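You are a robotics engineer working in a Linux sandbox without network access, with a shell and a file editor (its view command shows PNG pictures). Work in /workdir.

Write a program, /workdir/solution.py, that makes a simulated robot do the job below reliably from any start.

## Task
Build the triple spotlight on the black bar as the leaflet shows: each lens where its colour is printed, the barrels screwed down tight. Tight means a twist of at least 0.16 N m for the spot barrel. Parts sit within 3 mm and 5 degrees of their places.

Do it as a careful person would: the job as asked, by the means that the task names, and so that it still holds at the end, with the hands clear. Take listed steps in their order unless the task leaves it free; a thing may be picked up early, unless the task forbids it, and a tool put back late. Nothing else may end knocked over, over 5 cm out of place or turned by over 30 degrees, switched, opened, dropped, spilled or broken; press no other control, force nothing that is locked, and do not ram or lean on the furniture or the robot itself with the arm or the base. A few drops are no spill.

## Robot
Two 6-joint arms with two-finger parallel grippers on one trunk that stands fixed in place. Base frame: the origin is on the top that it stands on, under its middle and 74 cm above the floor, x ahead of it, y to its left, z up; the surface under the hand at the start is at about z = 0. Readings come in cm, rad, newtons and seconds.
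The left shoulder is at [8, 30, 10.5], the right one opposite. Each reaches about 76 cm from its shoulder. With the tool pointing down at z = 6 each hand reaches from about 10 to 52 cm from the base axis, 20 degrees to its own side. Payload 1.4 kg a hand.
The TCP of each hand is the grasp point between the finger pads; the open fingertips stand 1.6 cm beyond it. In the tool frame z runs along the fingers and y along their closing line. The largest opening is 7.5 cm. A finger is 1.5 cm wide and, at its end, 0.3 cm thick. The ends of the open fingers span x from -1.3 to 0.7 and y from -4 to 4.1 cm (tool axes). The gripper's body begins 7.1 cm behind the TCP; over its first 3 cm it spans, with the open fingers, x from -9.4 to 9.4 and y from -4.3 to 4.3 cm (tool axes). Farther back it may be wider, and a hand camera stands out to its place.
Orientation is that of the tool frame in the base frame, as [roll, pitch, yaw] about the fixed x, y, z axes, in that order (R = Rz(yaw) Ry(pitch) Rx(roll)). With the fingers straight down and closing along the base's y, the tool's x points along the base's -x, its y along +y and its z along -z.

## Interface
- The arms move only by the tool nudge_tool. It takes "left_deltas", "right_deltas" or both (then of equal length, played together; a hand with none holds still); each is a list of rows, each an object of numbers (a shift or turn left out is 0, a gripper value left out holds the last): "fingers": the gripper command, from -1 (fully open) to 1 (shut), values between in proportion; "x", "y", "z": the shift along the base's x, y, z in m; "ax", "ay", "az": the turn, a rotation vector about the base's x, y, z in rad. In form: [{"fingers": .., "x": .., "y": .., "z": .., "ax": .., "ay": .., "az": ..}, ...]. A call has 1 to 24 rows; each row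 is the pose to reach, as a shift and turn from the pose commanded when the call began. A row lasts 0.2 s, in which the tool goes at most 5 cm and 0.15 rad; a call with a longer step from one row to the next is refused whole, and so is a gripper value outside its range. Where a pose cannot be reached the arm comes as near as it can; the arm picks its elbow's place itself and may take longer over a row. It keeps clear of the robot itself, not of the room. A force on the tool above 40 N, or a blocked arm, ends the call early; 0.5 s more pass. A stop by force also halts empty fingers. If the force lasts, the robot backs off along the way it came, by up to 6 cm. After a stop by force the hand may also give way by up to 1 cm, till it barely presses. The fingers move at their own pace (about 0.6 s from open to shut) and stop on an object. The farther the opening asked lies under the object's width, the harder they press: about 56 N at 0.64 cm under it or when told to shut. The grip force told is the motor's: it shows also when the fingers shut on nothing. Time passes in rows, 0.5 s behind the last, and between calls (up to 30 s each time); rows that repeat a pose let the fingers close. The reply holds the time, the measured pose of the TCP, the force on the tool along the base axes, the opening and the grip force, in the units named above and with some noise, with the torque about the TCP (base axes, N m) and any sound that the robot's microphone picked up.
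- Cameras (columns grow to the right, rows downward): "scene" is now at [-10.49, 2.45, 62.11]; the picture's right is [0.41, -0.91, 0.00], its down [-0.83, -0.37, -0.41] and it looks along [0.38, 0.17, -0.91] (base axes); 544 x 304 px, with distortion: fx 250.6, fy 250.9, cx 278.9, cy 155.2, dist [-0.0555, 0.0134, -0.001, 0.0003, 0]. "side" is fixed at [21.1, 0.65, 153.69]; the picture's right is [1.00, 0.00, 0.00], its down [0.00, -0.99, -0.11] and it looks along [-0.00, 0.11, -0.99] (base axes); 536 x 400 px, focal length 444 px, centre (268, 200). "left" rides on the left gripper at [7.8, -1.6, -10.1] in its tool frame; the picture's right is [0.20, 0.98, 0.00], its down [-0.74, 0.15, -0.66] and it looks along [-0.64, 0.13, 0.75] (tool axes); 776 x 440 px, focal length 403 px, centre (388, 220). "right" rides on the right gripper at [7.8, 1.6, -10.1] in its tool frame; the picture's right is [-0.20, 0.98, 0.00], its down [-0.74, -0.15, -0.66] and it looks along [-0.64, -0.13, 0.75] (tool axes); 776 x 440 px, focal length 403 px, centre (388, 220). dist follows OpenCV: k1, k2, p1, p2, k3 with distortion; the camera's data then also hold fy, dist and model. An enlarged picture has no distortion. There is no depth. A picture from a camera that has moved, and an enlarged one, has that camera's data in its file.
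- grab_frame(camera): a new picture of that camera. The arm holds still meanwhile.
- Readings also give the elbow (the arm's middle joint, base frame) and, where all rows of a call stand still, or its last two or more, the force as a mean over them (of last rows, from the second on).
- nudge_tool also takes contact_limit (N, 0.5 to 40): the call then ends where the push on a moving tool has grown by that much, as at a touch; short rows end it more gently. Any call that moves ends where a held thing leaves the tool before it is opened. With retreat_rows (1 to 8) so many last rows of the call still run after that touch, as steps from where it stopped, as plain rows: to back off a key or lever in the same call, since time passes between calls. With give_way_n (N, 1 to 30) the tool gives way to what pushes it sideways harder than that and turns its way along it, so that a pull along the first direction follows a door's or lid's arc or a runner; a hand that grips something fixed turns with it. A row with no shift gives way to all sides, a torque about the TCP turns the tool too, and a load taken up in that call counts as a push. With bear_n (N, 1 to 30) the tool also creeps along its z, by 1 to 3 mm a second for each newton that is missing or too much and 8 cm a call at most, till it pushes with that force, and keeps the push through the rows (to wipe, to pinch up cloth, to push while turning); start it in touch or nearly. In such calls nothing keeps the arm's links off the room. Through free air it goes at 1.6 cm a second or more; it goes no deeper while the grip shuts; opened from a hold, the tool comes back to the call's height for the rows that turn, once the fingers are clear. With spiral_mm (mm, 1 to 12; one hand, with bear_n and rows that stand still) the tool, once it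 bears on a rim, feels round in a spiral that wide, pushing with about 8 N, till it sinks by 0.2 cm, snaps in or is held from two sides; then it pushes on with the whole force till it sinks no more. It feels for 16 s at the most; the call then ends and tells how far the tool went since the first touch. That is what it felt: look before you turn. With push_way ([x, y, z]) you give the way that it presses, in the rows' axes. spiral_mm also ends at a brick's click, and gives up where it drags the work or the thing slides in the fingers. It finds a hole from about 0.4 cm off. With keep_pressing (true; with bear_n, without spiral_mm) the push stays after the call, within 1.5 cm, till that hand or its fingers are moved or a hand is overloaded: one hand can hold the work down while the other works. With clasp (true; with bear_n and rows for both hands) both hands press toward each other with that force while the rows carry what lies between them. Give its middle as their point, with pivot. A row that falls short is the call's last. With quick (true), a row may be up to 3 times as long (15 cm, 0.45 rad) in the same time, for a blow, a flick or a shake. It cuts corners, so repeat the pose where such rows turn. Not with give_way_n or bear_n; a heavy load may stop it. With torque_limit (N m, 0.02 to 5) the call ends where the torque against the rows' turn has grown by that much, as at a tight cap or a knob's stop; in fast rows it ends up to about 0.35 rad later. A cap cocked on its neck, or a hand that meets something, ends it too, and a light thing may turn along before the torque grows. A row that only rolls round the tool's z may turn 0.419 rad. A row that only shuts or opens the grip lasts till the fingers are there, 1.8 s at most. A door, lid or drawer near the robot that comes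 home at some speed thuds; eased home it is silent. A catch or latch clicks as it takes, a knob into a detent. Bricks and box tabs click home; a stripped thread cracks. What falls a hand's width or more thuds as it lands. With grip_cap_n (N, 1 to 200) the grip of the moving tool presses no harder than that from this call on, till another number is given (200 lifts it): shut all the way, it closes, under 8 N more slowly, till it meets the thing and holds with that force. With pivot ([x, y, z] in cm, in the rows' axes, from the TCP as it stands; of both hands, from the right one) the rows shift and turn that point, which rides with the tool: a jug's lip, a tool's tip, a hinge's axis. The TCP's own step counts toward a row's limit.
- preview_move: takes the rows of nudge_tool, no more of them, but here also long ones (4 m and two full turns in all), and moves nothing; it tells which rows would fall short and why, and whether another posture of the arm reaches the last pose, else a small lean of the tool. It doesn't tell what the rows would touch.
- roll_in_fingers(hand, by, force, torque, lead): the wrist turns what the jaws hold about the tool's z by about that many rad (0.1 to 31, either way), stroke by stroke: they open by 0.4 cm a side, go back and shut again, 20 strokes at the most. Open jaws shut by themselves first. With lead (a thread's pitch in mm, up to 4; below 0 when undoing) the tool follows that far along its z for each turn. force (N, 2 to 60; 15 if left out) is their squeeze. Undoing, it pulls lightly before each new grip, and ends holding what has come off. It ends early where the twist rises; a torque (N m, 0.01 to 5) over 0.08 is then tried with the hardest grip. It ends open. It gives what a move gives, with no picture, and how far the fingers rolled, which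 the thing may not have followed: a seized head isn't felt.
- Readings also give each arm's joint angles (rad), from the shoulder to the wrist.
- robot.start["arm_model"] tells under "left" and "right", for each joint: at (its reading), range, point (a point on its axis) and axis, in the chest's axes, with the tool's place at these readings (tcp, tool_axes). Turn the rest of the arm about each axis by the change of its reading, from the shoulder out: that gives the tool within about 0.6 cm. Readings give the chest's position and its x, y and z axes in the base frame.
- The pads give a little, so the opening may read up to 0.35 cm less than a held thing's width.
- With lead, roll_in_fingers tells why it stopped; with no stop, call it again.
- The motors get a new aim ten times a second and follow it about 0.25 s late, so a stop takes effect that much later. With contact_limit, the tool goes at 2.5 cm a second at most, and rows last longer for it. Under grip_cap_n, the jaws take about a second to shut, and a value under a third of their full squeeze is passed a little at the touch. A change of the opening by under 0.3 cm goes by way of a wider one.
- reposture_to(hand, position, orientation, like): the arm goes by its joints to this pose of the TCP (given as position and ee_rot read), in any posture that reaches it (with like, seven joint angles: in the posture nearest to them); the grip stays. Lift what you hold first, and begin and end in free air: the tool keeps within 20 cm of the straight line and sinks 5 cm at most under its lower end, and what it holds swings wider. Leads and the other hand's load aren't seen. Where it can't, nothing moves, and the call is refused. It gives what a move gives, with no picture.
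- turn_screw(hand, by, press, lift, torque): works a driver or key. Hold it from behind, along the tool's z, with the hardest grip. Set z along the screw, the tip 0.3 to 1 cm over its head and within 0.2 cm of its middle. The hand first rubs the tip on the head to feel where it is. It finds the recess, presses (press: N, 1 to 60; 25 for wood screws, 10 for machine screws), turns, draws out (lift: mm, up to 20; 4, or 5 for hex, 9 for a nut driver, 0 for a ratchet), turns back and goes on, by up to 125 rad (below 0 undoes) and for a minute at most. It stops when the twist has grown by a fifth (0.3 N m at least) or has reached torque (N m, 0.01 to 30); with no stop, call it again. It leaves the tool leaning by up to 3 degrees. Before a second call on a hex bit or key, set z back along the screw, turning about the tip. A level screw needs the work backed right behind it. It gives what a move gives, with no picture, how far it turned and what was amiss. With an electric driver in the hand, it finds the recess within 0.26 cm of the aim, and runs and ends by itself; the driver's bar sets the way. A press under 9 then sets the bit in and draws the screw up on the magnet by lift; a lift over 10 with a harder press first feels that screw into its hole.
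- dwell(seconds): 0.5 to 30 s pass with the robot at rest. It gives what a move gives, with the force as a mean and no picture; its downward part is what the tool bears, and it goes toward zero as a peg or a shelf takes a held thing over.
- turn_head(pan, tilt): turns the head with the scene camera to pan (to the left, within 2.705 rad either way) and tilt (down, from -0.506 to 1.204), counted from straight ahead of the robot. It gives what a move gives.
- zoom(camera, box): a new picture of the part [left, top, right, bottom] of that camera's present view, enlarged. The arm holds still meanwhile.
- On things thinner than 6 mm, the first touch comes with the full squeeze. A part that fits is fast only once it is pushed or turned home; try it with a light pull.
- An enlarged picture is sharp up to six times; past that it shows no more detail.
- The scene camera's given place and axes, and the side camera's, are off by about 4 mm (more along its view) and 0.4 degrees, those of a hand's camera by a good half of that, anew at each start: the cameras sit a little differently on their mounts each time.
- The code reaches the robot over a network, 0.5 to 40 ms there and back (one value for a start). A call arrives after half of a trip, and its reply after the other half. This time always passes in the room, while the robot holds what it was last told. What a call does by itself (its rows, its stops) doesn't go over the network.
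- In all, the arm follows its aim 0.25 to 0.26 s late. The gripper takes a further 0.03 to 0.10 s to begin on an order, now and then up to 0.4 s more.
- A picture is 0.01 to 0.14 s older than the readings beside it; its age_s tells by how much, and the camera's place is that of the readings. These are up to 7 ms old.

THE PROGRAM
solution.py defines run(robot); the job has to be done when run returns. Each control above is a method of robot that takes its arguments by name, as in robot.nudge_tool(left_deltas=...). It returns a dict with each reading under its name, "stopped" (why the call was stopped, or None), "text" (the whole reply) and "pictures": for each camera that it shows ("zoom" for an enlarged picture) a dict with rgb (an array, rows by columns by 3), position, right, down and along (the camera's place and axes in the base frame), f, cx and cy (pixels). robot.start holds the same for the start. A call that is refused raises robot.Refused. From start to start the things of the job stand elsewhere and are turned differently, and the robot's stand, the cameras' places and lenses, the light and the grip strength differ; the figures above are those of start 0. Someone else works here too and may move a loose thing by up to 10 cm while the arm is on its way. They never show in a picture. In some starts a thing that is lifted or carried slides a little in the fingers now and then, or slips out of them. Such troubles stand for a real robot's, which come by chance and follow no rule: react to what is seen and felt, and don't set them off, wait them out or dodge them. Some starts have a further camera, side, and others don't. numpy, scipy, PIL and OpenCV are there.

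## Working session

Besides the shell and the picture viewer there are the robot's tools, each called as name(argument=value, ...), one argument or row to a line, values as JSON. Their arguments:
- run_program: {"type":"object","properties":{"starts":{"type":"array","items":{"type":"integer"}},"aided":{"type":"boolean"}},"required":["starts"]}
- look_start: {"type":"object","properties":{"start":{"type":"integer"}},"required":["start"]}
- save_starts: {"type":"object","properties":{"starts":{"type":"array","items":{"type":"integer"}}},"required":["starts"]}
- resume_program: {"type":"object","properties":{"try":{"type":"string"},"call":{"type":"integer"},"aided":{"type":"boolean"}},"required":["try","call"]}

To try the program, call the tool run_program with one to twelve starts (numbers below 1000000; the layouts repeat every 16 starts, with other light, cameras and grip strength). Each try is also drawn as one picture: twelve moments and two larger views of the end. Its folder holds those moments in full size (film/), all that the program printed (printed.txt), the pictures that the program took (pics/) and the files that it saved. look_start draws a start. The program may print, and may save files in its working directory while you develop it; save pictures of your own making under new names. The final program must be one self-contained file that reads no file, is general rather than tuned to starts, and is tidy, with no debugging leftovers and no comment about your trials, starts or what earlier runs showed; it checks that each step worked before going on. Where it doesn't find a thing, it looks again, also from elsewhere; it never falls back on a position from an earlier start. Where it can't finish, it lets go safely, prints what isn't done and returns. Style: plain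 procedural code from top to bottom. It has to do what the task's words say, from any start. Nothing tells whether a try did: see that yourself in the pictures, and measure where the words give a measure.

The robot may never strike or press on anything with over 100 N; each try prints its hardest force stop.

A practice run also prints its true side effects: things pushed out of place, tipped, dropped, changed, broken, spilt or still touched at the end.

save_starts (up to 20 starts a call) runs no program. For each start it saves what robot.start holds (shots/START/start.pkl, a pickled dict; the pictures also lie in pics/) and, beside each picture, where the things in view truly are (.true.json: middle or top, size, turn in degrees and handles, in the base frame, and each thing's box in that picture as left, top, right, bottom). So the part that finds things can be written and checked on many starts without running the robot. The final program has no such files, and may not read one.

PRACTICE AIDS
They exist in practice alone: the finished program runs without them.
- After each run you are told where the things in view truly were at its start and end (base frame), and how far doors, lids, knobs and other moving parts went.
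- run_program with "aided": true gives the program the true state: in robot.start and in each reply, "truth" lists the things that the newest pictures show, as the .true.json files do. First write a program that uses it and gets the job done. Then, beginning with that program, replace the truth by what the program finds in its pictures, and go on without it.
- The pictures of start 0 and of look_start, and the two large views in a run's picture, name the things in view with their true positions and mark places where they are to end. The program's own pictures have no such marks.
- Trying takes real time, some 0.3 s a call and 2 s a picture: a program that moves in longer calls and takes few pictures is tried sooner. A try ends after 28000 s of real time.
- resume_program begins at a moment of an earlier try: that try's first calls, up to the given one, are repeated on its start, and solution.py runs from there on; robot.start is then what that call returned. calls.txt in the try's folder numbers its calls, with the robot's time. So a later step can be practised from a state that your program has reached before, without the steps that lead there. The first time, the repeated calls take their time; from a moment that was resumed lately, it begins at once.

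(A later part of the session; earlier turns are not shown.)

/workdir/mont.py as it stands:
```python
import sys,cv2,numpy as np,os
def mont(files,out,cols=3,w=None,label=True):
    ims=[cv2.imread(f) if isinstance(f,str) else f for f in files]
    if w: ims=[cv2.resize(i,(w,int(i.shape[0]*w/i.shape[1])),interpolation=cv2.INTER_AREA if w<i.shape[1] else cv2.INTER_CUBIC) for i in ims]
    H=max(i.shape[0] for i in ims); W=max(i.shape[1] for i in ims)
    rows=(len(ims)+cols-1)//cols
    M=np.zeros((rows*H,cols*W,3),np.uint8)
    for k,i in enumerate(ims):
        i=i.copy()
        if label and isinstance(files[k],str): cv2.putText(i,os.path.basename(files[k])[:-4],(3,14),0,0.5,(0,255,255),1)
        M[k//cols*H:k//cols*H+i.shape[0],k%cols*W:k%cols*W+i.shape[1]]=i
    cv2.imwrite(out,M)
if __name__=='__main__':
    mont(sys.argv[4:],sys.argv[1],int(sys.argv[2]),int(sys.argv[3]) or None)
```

View /workdir/pics/a.png

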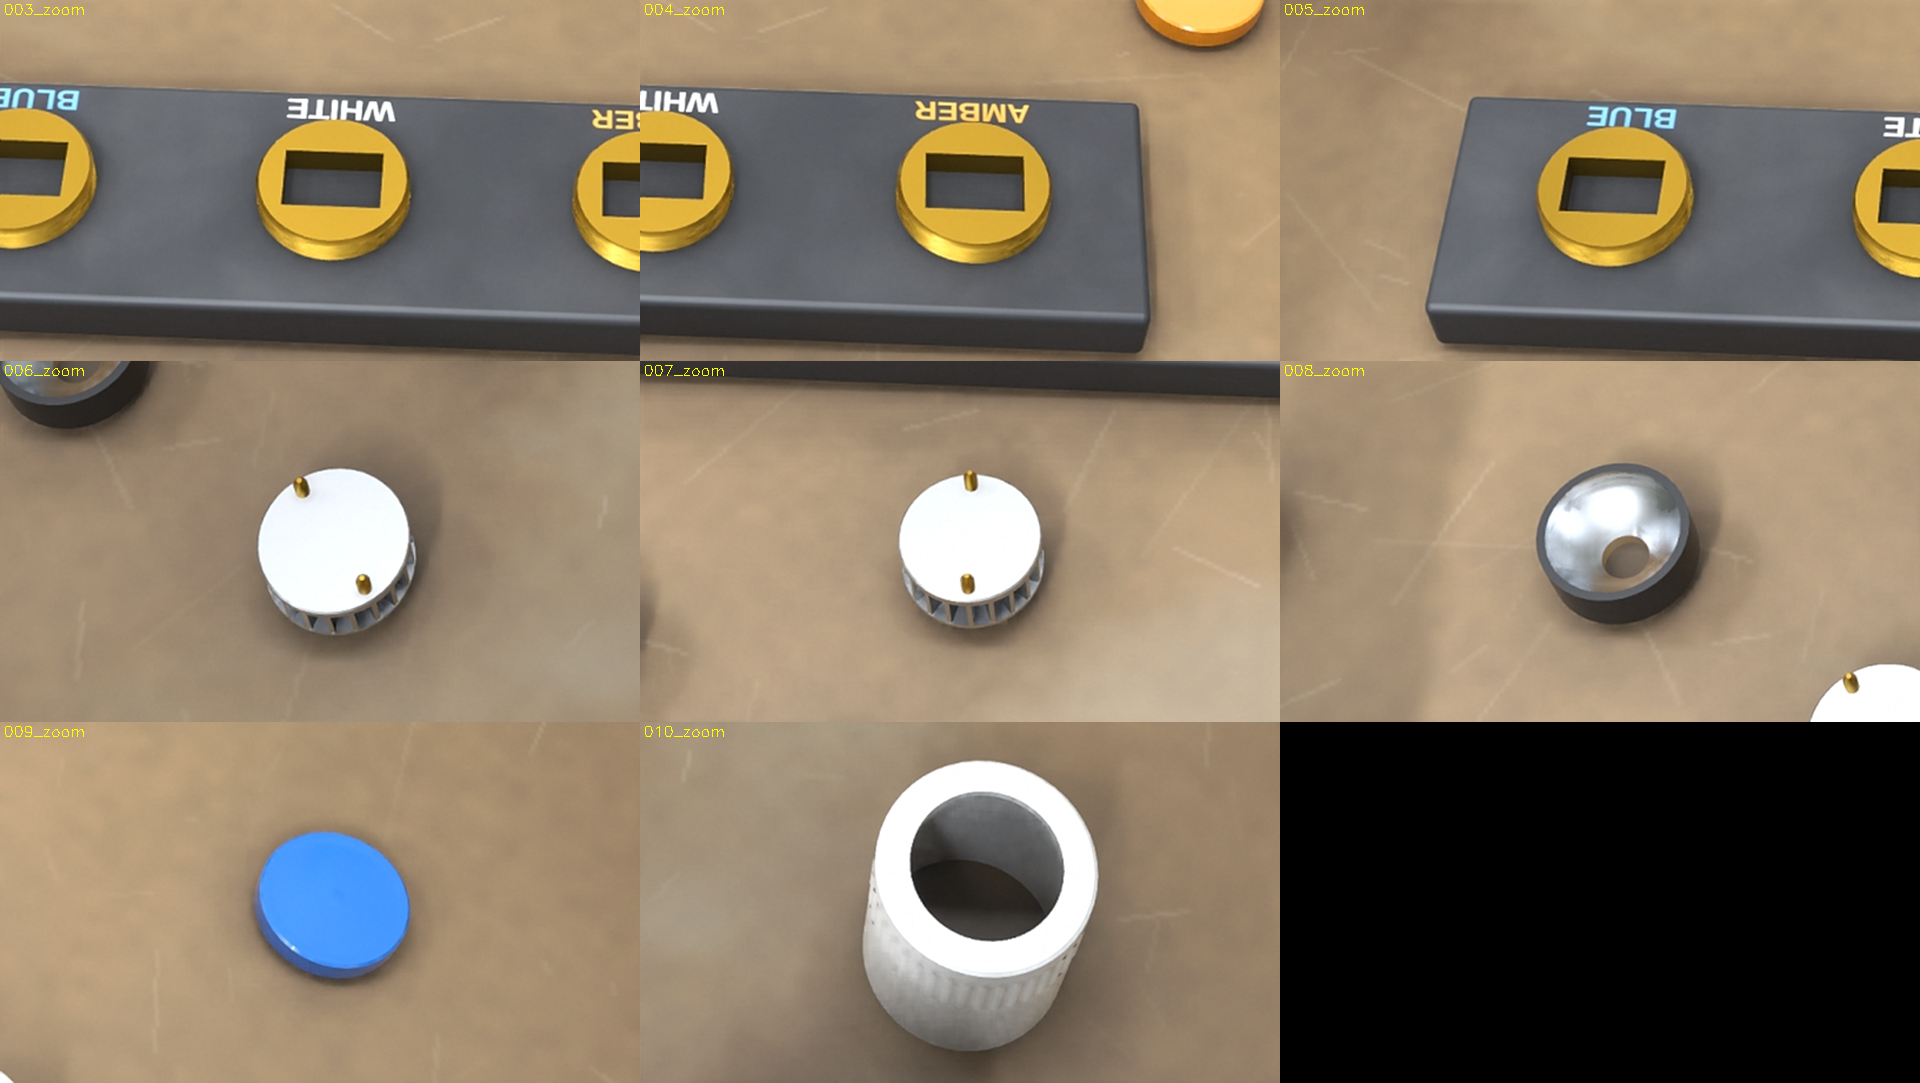

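View /workdir/pics/b.png

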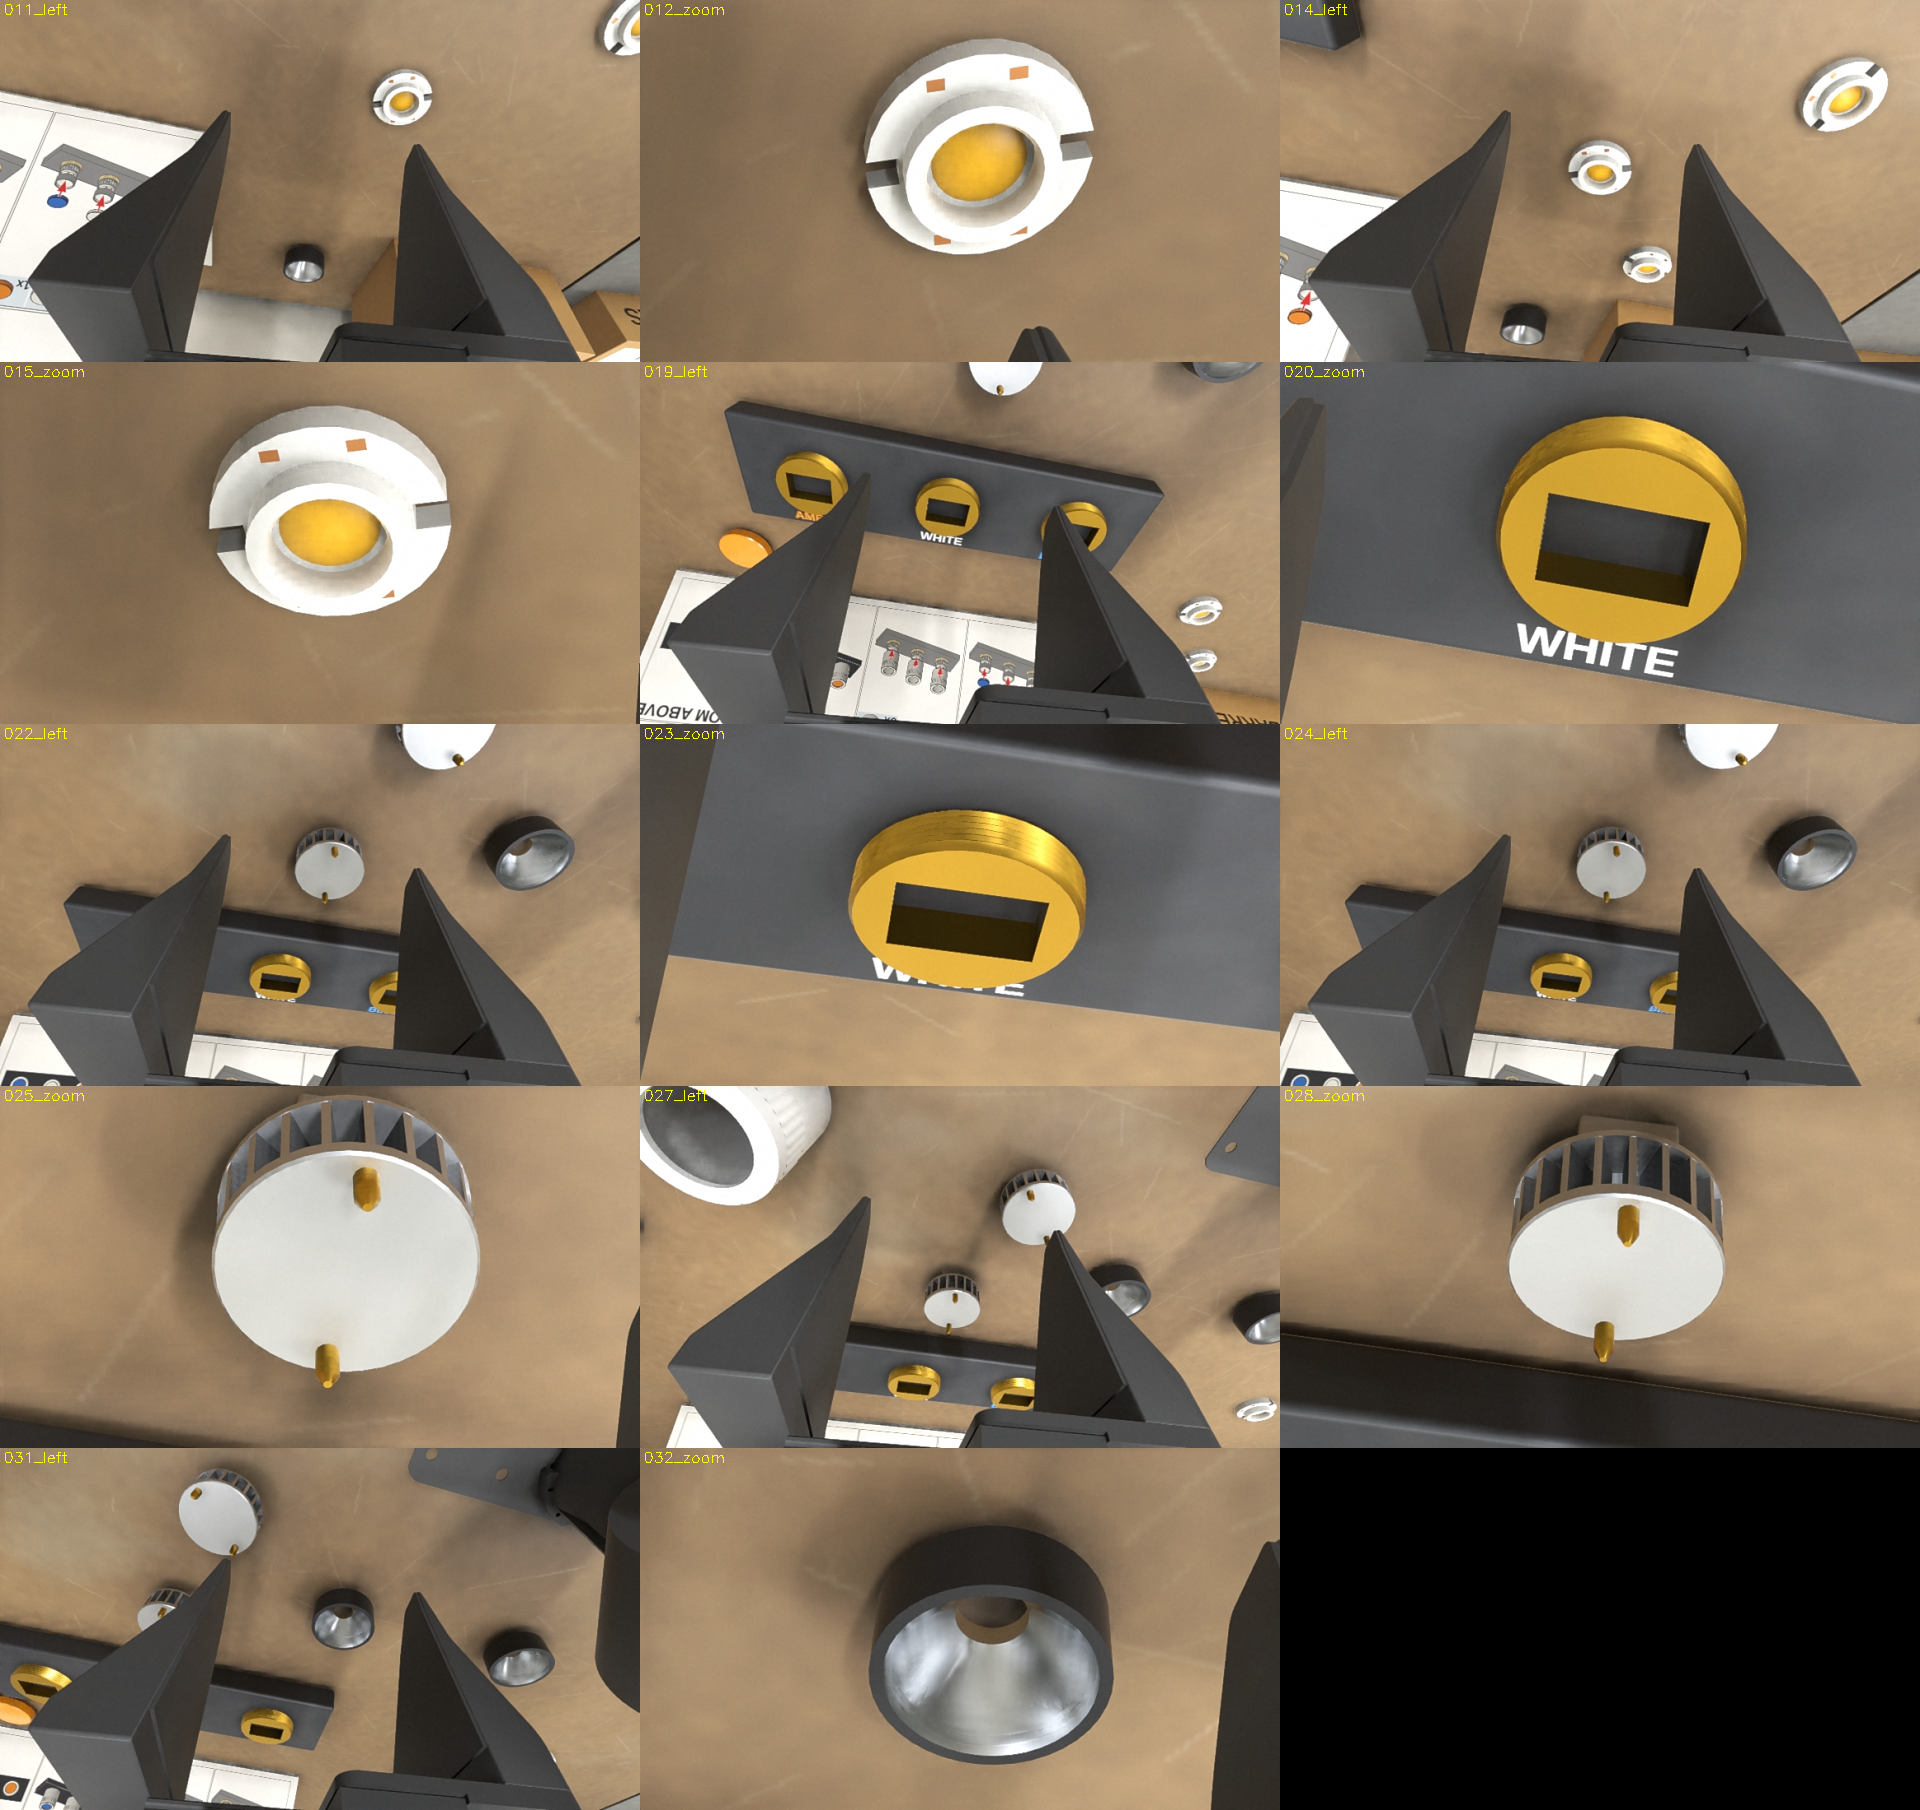

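```bash
cd /workdir; mkdir -p dev; cat > dev/kin.py <<'EOF'
import numpy as np, pickle
from scipy.spatial.transform import Rotation as Rot
def fk(model,q,chest=np.array([0,0,10.5])):
    R=np.eye(3); t=np.zeros(3)
    for j in range(7):
        a=np.array(model['axis'][j],float)
        if not a.any(): continue
        a/=np.linalg.norm(a)
        Rj=Rot.from_rotvec(a*(q[j]-model['at'][j])).as_matrix()
        p=np.array(model['point'][j])
        t=t+R@(p-Rj@p); R=R@Rj
    return R@np.array(model['tcp'])+t+chest, R@np.array(model['tool_axes']).T
if __name__=='__main__':
    d=pickle.load(open('shots/9/start.pkl','rb'))
    m=d['arm_model']['left']
    for q,p,r in [([0.923, 0.099, 0.0, 1.841, 1.222, 1.546, 0.918],None,None),([1.148, -0.038, 0.0, 1.976, 1.211, 1.552, 1.141],[11.92, 6.34, 9.75],[-3.14, -0.021, 3.135]),([0.852, -0.461, 0.0, 2.279, 1.276, 1.555, 0.873],[12.34, 17.22, 9.89],[-3.094, 0.018, -3.121])]:
        P,R=fk(m,q,np.array(d['chest position'])); print(P,p,Rot.from_matrix(R).as_euler('xyz'),r)
    for h in ('left','right'):
        m=d['arm_model'][h]
        print(h)
        for q in ([0,0,0,np.pi/2,np.pi/2,np.pi/2,0],[0,0,0,0,0,np.pi/2,0]):
            P,R=fk(m,q); print(P.round(2)); print(R.round(3))
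            Rr=np.eye(3);t=np.zeros(3)
            for j in range(7):
                a=np.array(m['axis'][j],float)
                if not a.any(): continue
                p=np.array(m['point'][j])
                print(j,(Rr@p+t).round(2),(Rr@a).round(3))
                Rj=Rot.from_rotvec(a*(q[j]-m['at'][j])).as_matrix();t=t+Rr@(p-Rj@p);Rr=Rr@Rj
EOF
python3 dev/kin.py; grep -n "left_position\|left_ee\|left_force\|text\|allow" runs/003_start9/printed.txt | head -60; cat runs/003_start9/calls.txt | tail -20
```

```text
[18.84180353  6.51125426  9.65548557] None [ 3.14037472 -0.03214573  3.13683835] None
[11.90698207  6.30908503  9.75589519] [11.92, 6.34, 9.75] [-3.14057117 -0.02020467  3.13462505] [-3.14, -0.021, 3.135]
[12.33659307 17.19638219  9.89044713] [12.34, 17.22, 9.89] [-3.09503775  0.01842288 -3.12056668] [-3.094, 0.018, -3.121]
left
[28.1  30.   18.87]
[[-1.  0. -0.]
 [ 0.  1.  0.]
 [ 0. -0. -1.]]
0 [ 6.   30.   -4.09] [ 0.  0. -1.]
1 [ 8. 30.  0.] [0. 1. 0.]
3 [ 7.99 29.99 26.41] [ 0.  1. -0.]
4 [32.5 30.  32.4] [ 0.  1. -0.]
5 [36.45 30.   25.  ] [ 1. -0. -0.]
6 [32.5  30.   21.47] [ 0. -0.  1.]
[ 6.4  30.   85.44]
[[ 1. -0.  0.]
 [ 0.  1.  0.]
 [-0.  0.  1.]]
0 [ 6.   30.   -4.09] [ 0.  0. -1.]
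1 [ 8. 30.  0.] [0. 1. 0.]
3 [ 7.99 29.99 26.41] [ 0.  1. -0.]
4 [ 2.   30.   50.91] [ 0.  1. -0.]
5 [-1.95 30.   58.31] [-1.  0.  0.]
6 [ 2.   30.   61.84] [-0. -0. -1.]
right
[ 28.1  -30.    18.88]
[[-1.  0.  0.]
 [ 0.  1. -0.]
 [-0. -0. -1.]]
0 [  6.   -30.    -4.09] [0. 0. 1.]
1 [  8. -30.   0.] [-0.  1.  0.]
3 [  8.   -29.99  26.4 ] [-0.  1.  0.]
4 [ 32.49 -29.99  32.41] [-0.  1.  0.]
5 [ 36.44 -30.    25.01] [-1. -0. -0.]
6 [ 32.5  -30.    21.48] [ 0. -0. -1.]
[  6.38 -30.    85.43]
[[ 1. -0. -0.]
 [ 0.  1. -0.]
 [ 0.  0.  1.]]
0 [  6.   -30.    -4.09] [0. 0. 1.]
1 [  8. -30.   0.] [-0.  1.  0.]
3 [  8.   -29.99  26.4 ] [-0.  1.  0.]
4 [  1.99 -29.99  50.89] [-0.  1. -0.]
5 [ -1.96 -30.    58.29] [1. 0. 0.]
6 [  1.98 -30.    61.82] [-0. -0.  1.]
12:left_position: [36.78, 34.02, 7.26]
13:left_ee_rot: [-3.121, -0.04, -3.124]
14:left_force: [3.8, -0.4, 0.9]
28:left joints allow a turn about the tool's z of: [1.92, -2.269]
34:left_position: [37.33, 34.07, 12.44]
35:left_ee_rot: [-3.122, -0.012, -3.129]
36:left_force: [0.7, -0.7, -1.7]
50:left joints allow a turn about the tool's z of: [1.92, -2.269]
55:left_position: [26.44, 6.61, 13.75]
56:left_ee_rot: [-3.112, -0.012, 3.115]
57:left_force: [-3.0, 2.2, -1.8]
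71:left joints allow a turn about the tool's z of: [2.967, -1.222]
77:left_position: [18.89, 6.56, 9.64]
78:left_ee_rot: [3.14, -0.031, 3.138]
79:left_force: [2.7, -2.8, 0.7]
93:left joints allow a turn about the tool's z of: [3.142, -1.047]
100:left_position: [11.92, 6.34, 9.75]
101:left_ee_rot: [-3.14, -0.021, 3.135]
102:left_force: [2.0, -1.9, 1.6]
116:left joints allow a turn about the tool's z of: [3.491, -0.873]
122:left_position: [12.34, 17.22, 9.89]
123:left_ee_rot: [-3.094, 0.018, -3.121]
124:left_force: [0.2, -1.6, 0.1]
138:left joints allow a turn about the tool's z of: [3.142, -0.873]
11 1.5 s grab_frame
12 1.6 s zoom
13 3.7 s nudge_tool
14 3.8 s grab_frame
15 3.8 s zoom
16 6.0 s nudge_tool
17 8.1 s nudge_tool
18 8.2 s grab_frame
19 8.2 s zoom
20 10.4 s nudge_tool
21 10.4 s grab_frame
22 10.4 s zoom
23 10.5 s grab_frame
24 10.6 s zoom
25 12.7 s nudge_tool
26 12.7 s grab_frame
27 12.8 s zoom
28 15.0 s nudge_tool
29 15.0 s grab_frame
30 15.1 s zoom
```

```bash
cd /workdir; cat > dev/vis.py <<'EOF'
import numpy as np, json, cv2
from scipy.spatial.transform import Rotation as Rot
from scipy import ndimage as ndi
from scipy.optimize import least_squares
def load(f):
    f=f[:-4] if f.endswith('.png') else f
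    p=json.load(open(f+'.json'))
    for k in ('position','right','down','along','dist'):
        if k in p: p[k]=np.array(p[k],float)
    p['rgb']=cv2.imread(f+'.png')[:,:,::-1].copy()
    return p
def axes(p): 
    R=np.array([p['right'],p['down'],p['along']]); u,s,v=np.linalg.svd(R); return u@v
def proj(p,P):
    d=(np.asarray(P,float)-p['position'])@axes(p).T
    x=d[...,0]/d[...,2]; y=d[...,1]/d[...,2]
    if 'dist' in p:
        k1,k2,p1,p2,k3=p['dist']; r2=x*x+y*y; k=1+r2*(k1+r2*(k2+r2*k3))
        x,y=x*k+2*p1*x*y+p2*(r2+2*x*x), y*k+p1*(r2+2*y*y)+2*p2*x*y
    return np.stack([p['cx']+p['f']*x,p['cy']+p.get('fy',p['f'])*y],-1)
def rect(p,c,z,half,res):
    g=np.arange(-half,half+1e-6,res)
    X,Y=np.meshgrid(-g,-g,indexing='ij')
    P=np.stack([c[0]+X,c[1]+Y,np.full(X.shape,z)],-1)
    uv=proj(p,P).astype(np.float32)-0.5
    return cv2.remap(p['rgb'],uv[...,0],uv[...,1],cv2.INTER_CUBIC)
EOF
cat > dev/m1.py <<'EOF'
import sys; sys.path.insert(0,'dev'); sys.path.insert(0,'.')
from vis import *
from mont import mont
d='runs/003_start9/pics/'
L=[]
for n,c,z in [('003',(33.2,6.1),3.4),('004',(33.2,-3.9),3.4),('005',(33.2,16.1),3.4),('006',(13.3,10.8),2.8),('007',(22.4,7.5),2.8),('008',(19.3,19.5),2.3),('009',(20.9,-16.8),1.2),('010',(10.6,-4.4),7)]:
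    p=load(d+n+'_zoom'); im=rect(p,c,z,5,0.02)[:,:,::-1].copy()
    for k in range(0,501,50):
        im[k,::4]=(0,0,255); im[::4,k]=(0,0,255)
    L.append(im)
mont(L,'pics/a.png',4)
EOF
python3 dev/m1.py
```

```text
(no output)
```

View /workdir/pics/a.png

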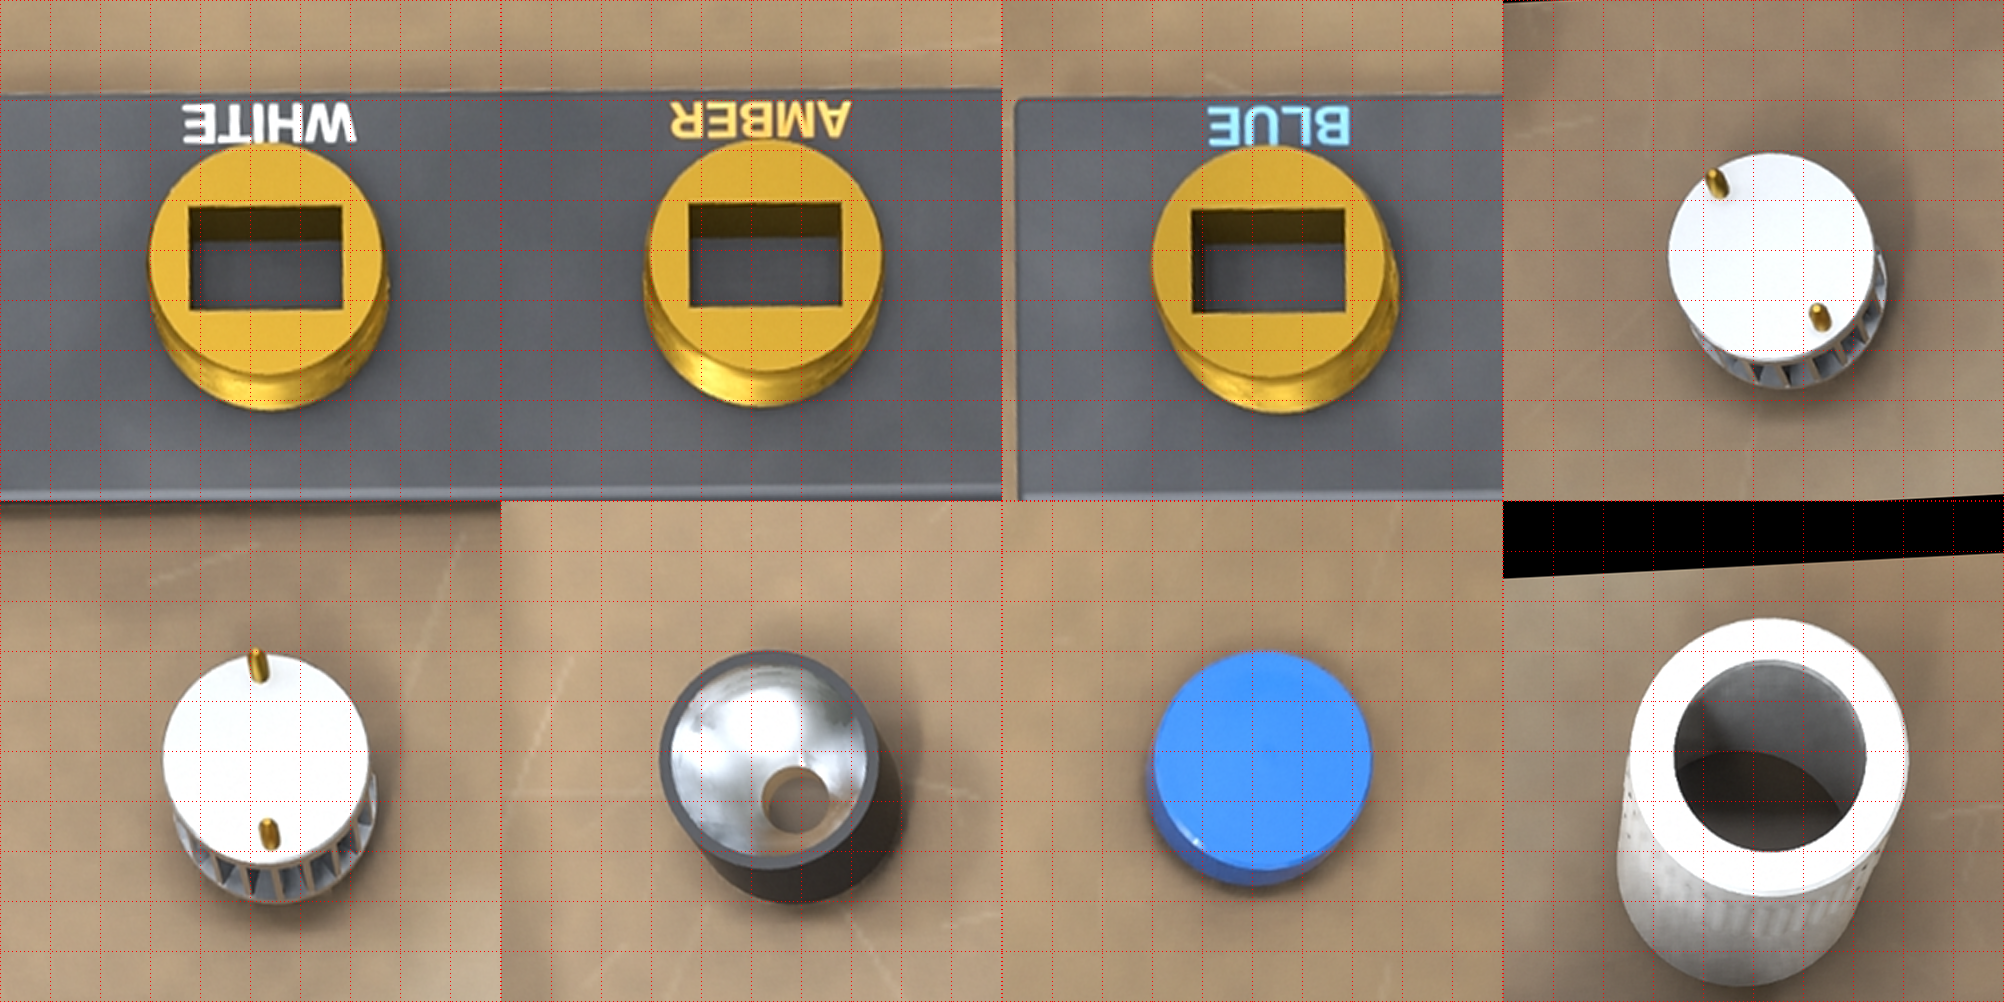

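```bash
cd /workdir; cat > dev/devlog.py <<'EOF'


class _Log:
    def __init__(self, robot):
        import pickle
        self._r = robot; self.start = robot.start; self.Refused = robot.Refused
        self._f = open('log.pkl', 'wb'); self._p = pickle; self._n = 0
        self._put('start', {}, robot.start)
    def _put(self, name, kw, r):
        q = dict(r)
        if 'pictures' in q:
            q['pictures'] = {k: dict(v, rgb=cv2.imencode('.jpg', v['rgb'][:, :, ::-1], [cv2.IMWRITE_JPEG_QUALITY, 97, cv2.IMWRITE_JPEG_SAMPLING_FACTOR, cv2.IMWRITE_JPEG_SAMPLING_FACTOR_444])[1]) for k, v in q['pictures'].items()}
        self._p.dump((name, kw, q), self._f); self._f.flush()
    def note(self, tag, **kw):
        self._p.dump(('note', tag, kw), self._f); self._f.flush()
    def __getattr__(self, name):
        fn = getattr(self._r, name)
        def call(**kw):
            r = fn(**kw); self._n += 1; self._put(name, kw, r); return r
        return call
EOF
cat > dev/base.py <<'EOF'
import numpy as np, cv2
from scipy.spatial.transform import Rotation as Rot
DOWN=np.diag([-1.,1,-1])
CMD={}
def rv(v): return Rot.from_rotvec(v).as_matrix()
def pose(r,h): return np.array(r[h+'_position']),Rot.from_euler('xyz',r[h+'_ee_rot']).as_matrix()
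def repost(robot,h,P,R):
    r=robot.reposture_to(hand=h,position=[float(x) for x in P],orientation=Rot.from_matrix(R).as_euler('xyz').tolist())
    CMD[h]=(np.array(P,float),R.copy()); return r
def move(robot,h,P,R=None,fingers=None,step=3.0,hold=0,**kw):
    P0,R0=CMD[h]; P=np.array(P,float); R=R0 if R is None else R
    w=Rot.from_matrix(R@R0.T).as_rotvec(); d=P-P0
    n=max(1,int(np.ceil(max(np.linalg.norm(d)/step,np.linalg.norm(w)/0.14))))
    if n+hold>24:
        move(robot,h,P0+d/2,rv(w/2)@R0,fingers,step,**kw); return move(robot,h,P,R,fingers,step,hold,**kw)
    rows=[]
    for k in list(range(1,n+1))+[n]*hold:
        s=k/n; row=dict(zip(['x','y','z','ax','ay','az'],[float(v) for v in np.r_[d*s/100,w*s]]))
        if fingers is not None: row['fingers']=fingers
        rows.append(row)
    r=robot.nudge_tool(**{h+'_deltas':rows},**kw)
    CMD[h]=(P,R.copy())
    if r['stopped']: print('STOPPED',r['stopped'])
    return r
def show(r,h,tag=''):
    P,R=pose(r,h); print(tag,'t',r['time'],'P',P,'dP',(P-CMD[h][0]).round(2),'dR',np.degrees(Rot.from_matrix(R@CMD[h][1].T).as_rotvec()).round(2),'F',r[h+'_force'],'T',r[h+'_wrist_torque'],'w',r[h+'_grip_width'],r[h+'_gripper_force'],r['stopped'])
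EOF
cat > dev/e1.py <<'EOF'
def run(robot):
    robot=_Log(robot); h='left'
    CMD[h]=pose(robot.start,h)
    r=repost(robot,h,[40,29,16],DOWN); show(r,h); print(r['text'])
    r=move(robot,h,[31,8,12]); show(r,h)
    P0=np.array([31,8,12.])
    for ax in range(3):
        seq=list(range(1,11))+list(range(9,-11,-1))+list(range(-9,1))
        for i,k in enumerate(seq):
            P=P0.copy(); P[ax]+=k*0.15
            r=move(robot,h,P); robot.note('cmd',P=P,R=DOWN,ax=ax,k=k)
            if i%2==1: robot.grab_frame(camera=h)
    rng=np.random.default_rng(0)
    for i in range(24):
        yaw=rng.uniform(-1.6,0.8); R=rv([0,0,yaw])@rv([rng.uniform(-.15,.15),rng.uniform(-.3,.1),0])@DOWN
        P=np.array([33,6,14.])+rng.uniform(-1,1,3)*[3,8,3]
        r=move(robot,h,P,R); robot.note('cmd',P=P,R=R,ax=9,k=i); show(r,h)
        robot.grab_frame(camera=h)
    print(r['text'])
EOF
cat dev/base.py dev/devlog.py dev/e1.py > solution.py
```

```text
(no output)
```

run_program(
  starts=[9],
  aided=true,
)

```text
start 9: the program crashed; ended at 0 s after 1 calls; force stops 0; side effects: none; picture: runs/004_start9/film.png
truly, at the start (base frame, cm): ceiling bar middle [33.2, 6.1, 1.7], turned 90.0 degrees; heat sink middle [13.3, 10.8, 1.8], turned -142.0 degrees; led module middle [42.4, 35.0, 0.6], turned -67.0 degrees; reflector cup middle [19.3, 19.5, 1.2], turned 18.0 degrees; amber lens middle [43.7, -11.9, 0.6], turned -137.0 degrees; heat sink middle [19.4, 52.1, 1.8], turned 160.0 degrees; led module middle [34.3, 46.4, 0.6], turned 169.0 degrees; reflector cup middle [19.3, 33.3, 1.2], turned -142.0 degrees; white lens middle [39.3, -46.7, 0.6], turned -99.0 degrees; heat sink middle [22.4, 7.5, 1.8], turned 4.0 degrees; led module middle [51.2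, 41.2, 0.6], turned -107.0 degrees; reflector cup middle [63.0, 32.1, 1.2], turned 144.0 degrees; blue lens middle [20.9, -16.8, 0.6], turned 111.0 degrees; spot barrel middle [10.6, -4.4, 3.5], turned 28.0 degrees; spot barrel middle [44.6, -36.3, 3.5], turned -141.0 degrees; spot barrel middle [20.6, -41.0, 3.5], turned -60.0 degrees
truly, at the end (base frame, cm): ceiling bar middle [33.2, 6.1, 1.7], turned 90.0 degrees; heat sink middle [13.3, 10.8, 1.8], turned -142.0 degrees; led module middle [42.4, 35.0, 0.6], turned -67.0 degrees; reflector cup middle [19.3, 19.5, 1.2], turned 18.0 degrees; amber lens middle [43.7, -11.9, 0.6], turned -137.0 degrees; heat sink middle [19.4, 52.1, 1.8], turned 160.0 degrees; led module middle [34.3, 46.4, 0.6], turned 169.0 degrees; reflector cup middle [19.3, 33.3, 1.2], turned -142.0 degrees; white lens middle [39.3, -46.7, 0.6], turned -99.0 degrees; heat sink middle [22.4, 7.5, 1.8], turned 4.0 degrees; led module middle [51.2, 41.2, 0.6], turned -107.0 degrees; reflector cup middle [63.0, 32.1, 1.2], turned 144.0 degrees; blue lens middle [20.9, -16.8, 0.6], turned 111.0 degrees; spot barrel middle [10.6, -4.4, 3.5], turned 28.0 degrees; spot barrel middle [44.6, -36.3, 3.5], turned -141.0 degrees; spot barrel middle [20.6, -41.0, 3.5], turned -60.0 degrees
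Traceback (most recent call last):
  File "solution.py", line 50, in run
    r=repost(robot,h,[40,29,16],DOWN); show(r,h); print(r['text'])
  File "solution.py", line 8, in repost
    r=robot.reposture_to(hand=h,position=[float(x) for x in P],orientation=Rot.from_matrix(R).as_euler('xyz').tolist())
  File "solution.py", line 45, in call
    r = fn(**kw); self._n += 1; self._put(name, kw, r); return r
Refused: it found no way there; nothing moved
```

```bash
cd /workdir; ls runs/*/ | tail; head -50 runs/004_start9/printed.txt
```

```text
printed.txt
solution.py

runs/004_start9/:
film
film.png
log.pkl
pics
printed.txt
solution.py
Traceback (most recent call last):
  File "solution.py", line 50, in run
    r=repost(robot,h,[40,29,16],DOWN); show(r,h); print(r['text'])
  File "solution.py", line 8, in repost
    r=robot.reposture_to(hand=h,position=[float(x) for x in P],orientation=Rot.from_matrix(R).as_euler('xyz').tolist())
  File "solution.py", line 45, in call
    r = fn(**kw); self._n += 1; self._put(name, kw, r); return r
Refused: it found no way there; nothing moved
```

```bash
cd /workdir; python3 - <<'EOF'
s=open('dev/e1.py').read()
s=s.replace("""    r=repost(robot,h,[40,29,16],DOWN); show(r,h); print(r['text'])
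""","""    CMD[h]=(CMD[h][0],DOWN)
    r=move(robot,h,[36,29,17]); show(r,h)
    for P in ([36,29,17],[34,20,17],[30,25,20]):
        try:
            r=repost(robot,h,P,DOWN); show(r,h); print(r['text'])
        except robot.Refused as e: print(P,e)
    print(robot.preview_move(left_deltas=[dict(x=0.1),dict(x=0.3)]))
""")
open('dev/e1.py','w').write(s)
EOF
cat dev/base.py dev/devlog.py dev/e1.py > solution.py
```

```text
(no output)
```

run_program(
  starts=[9],
  aided=true,
)

```text
start 9: the program ran to its end; ended at 145 s after 234 calls; force stops 0; side effects: none; picture: runs/005_start9/film.png
truly, at the start (base frame, cm): ceiling bar middle [33.2, 6.1, 1.7], turned 90.0 degrees; heat sink middle [13.3, 10.8, 1.8], turned -142.0 degrees; led module middle [42.4, 35.0, 0.6], turned -67.0 degrees; reflector cup middle [19.3, 19.5, 1.2], turned 18.0 degrees; amber lens middle [43.7, -11.9, 0.6], turned -137.0 degrees; heat sink middle [19.4, 52.1, 1.8], turned 160.0 degrees; led module middle [34.3, 46.4, 0.6], turned 169.0 degrees; reflector cup middle [19.3, 33.3, 1.2], turned -142.0 degrees; white lens middle [39.3, -46.7, 0.6], turned -99.0 degrees; heat sink middle [22.4, 7.5, 1.8], turned 4.0 degrees; led module middle [51.2, 41.2, 0.6], turned -107.0 degrees; reflector cup middle [63.0, 32.1, 1.2], turned 144.0 degrees; blue lens middle [20.9, -16.8, 0.6], turned 111.0 degrees; spot barrel middle [10.6, -4.4, 3.5], turned 28.0 degrees; spot barrel middle [44.6, -36.3, 3.5], turned -141.0 degrees; spot barrel middle [20.6, -41.0, 3.5], turned -60.0 degrees
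truly, at the end (base frame, cm): ceiling bar middle [33.2, 6.1, 1.7], turned 90.0 degrees; heat sink middle [13.3, 10.8, 1.8], turned -142.0 degrees; led module middle [42.4, 35.0, 0.6], turned -67.0 degrees; reflector cup middle [19.3, 19.5, 1.2], turned 18.0 degrees; amber lens middle [43.7, -11.9, 0.6], turned -137.0 degrees; heat sink middle [19.4, 52.1, 1.8], turned 160.0 degrees; led module middle [34.3, 46.4, 0.6], turned 169.0 degrees; reflector cup middle [19.3, 33.3, 1.2], turned -142.0 degrees; white lens middle [39.3, -46.7, 0.6], turned -99.0 degrees; heat sink middle [22.4, 7.5, 1.8], turned 4.0 degrees; led module middle [51.2, 41.2, 0.6], turned -107.0 degrees; reflector cup middle [63.0, 32.1, 1.2], turned 144.0 degrees; blue lens middle [20.9, -16.8, 0.6], turned 111.0 degrees; spot barrel middle [10.6, -4.4, 3.5], turned 28.0 degrees; spot barrel middle [44.6, -36.3, 3.5], turned -141.0 degrees; spot barrel middle [20.6, -41.0, 3.5], turned -60.0 degrees
-1.03 -0.47] dR [-4.8  -1.5  -7.86] F [2.0, -2.5, 1.2] T [-0.11, 0.0, 0.03] w 7.49 0.0 None
 t 118.1 P [31.32  7.44 16.81] dP [-1.23 -0.48 -0.16] dR [ -3.21  -3.49 -12.41] F [-2.5, 2.4, -2.6] T [-0.06, -0.01, -0.04] w 7.49 0.0 None
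 t 120.7 P [32.12  6.34 15.4 ] dP [-0.86 -0.13 -0.31] dR [  2.65  -5.55 -10.97] F [0.3, -1.2, 1.8] T [0.02, -0.07, -0.02] w 7.49 0.0 None
 t 122.7 P [33.61  2.64 15.5 ] dP [-1.98  2.8   0.13] dR [-5.29 -4.67 20.95] F [-3.2, 3.6, -2.0] T [-0.05, -0.05, 0.02] w 7.49 0.0 None
 t 125.1 P [33.28 15.63 16.18] dP [-1.9   1.93 -0.56] dR [-2.84 -8.37 15.76] F [2.4, -1.2, 1.3] T [-0.1, -0.03, -0.01] w 7.49 0.1 None
 t 128.5 P [32.4   9.2  12.47] dP [-2.53  3.52  0.08] dR [-5.44 -2.78 21.89] F [-2.9, 3.7, -2.5] T [0.06, 0.0, 0.04] w 7.49 0.0 None
 t 131.5 P [30.99  7.43 15.09] dP [-2.24  2.35 -1.5 ] dR [-2.19 -5.74 16.72] F [1.5, -0.4, -1.2] T [-0.11, 0.02, -0.04] w 7.49 0.1 None
 t 135.0 P [27.69 12.53 10.63] dP [-2.48  3.02 -0.47] dR [-3.11  2.41 21.19] F [2.4, -2.4, 0.8] T [0.06, 0.01, 0.04] w 7.49 0.1 None
 t 138.2 P [28.67 13.56 10.97] dP [-1.73  2.1  -0.43] dR [-0.11 -4.22 17.49] F [1.6, -1.6, 1.3] T [-0.07, -0.04, -0.04] w 7.49 0.1 None
 t 140.4 P [31.48  4.82 12.42] dP [-1.89  2.68 -0.03] dR [-3.3  -4.35 22.46] F [-2.5, 3.5, -2.2] T [0.0, -0.07, 0.02] w 7.49 0.0 None
 t 143.1 P [29.3  10.23 13.81] dP [-2.43  2.85 -0.51] dR [-3.41 -3.01 17.94] F [2.5, -1.5, 1.8] T [0.01, 0.06, -0.06] w 7.49 0.0 None
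 t 144.1 P [30.68 13.78 14.28] dP [-1.8   2.69 -0.48] dR [-3.44 -7.44 21.85] F [-1.7, 0.3, -1.5] T [-0.03, -0.07, 0.07] w 7.49 0.1 None
 t 145.3 P [30.9  14.76 12.32] dP [-2.66  3.19  0.45] dR [ 1.19 -4.89 17.83] F [-0.1, 0.0, 0.7] T [0.08, 0.03, -0.02] w 7.49 0.0 None
time: 145.3
left_position: [30.9, 14.76, 12.32]
left_ee_rot: [-3.051, 0.15, -2.121]
left_force: [-0.1, 0.0, 0.7]
left_wrist_torque: [0.08, 0.03, -0.02]
left_grip_width: 7.49
left_gripper_force: 0.0
left_joint angles: [0.482, -0.009, 0.0, 1.827, 1.222, 1.714, 1.489]
left_elbow: [7.6, 29.2, 36.9]
right_position: [39.99, -29.31, 12.32]
right_ee_rot: [3.124, -0.004, 3.133]
right_force: [0.0, 0.2, 0.0]
right_wrist_torque: [0.0, 0.0, 0.04]
right_grip_width: 7.49
right_gripper_force: 0.0
right_joint angles: [0.01, 0.442, 0.0, 1.29, 1.412, 1.553, 0.019]
right_elbow: [19.32, -29.9, 34.42]
left joints allow a turn about the tool's z of: [3.84, -0.524]
chest position: [-0.01, -0.03, 10.51]
chest axes: [[1.0, 0.0, 0.0], [0.0, 1.0, 0.0], [0.0, 0.0, 1.0]]
head pan, tilt: [0.077, 0.967]
```

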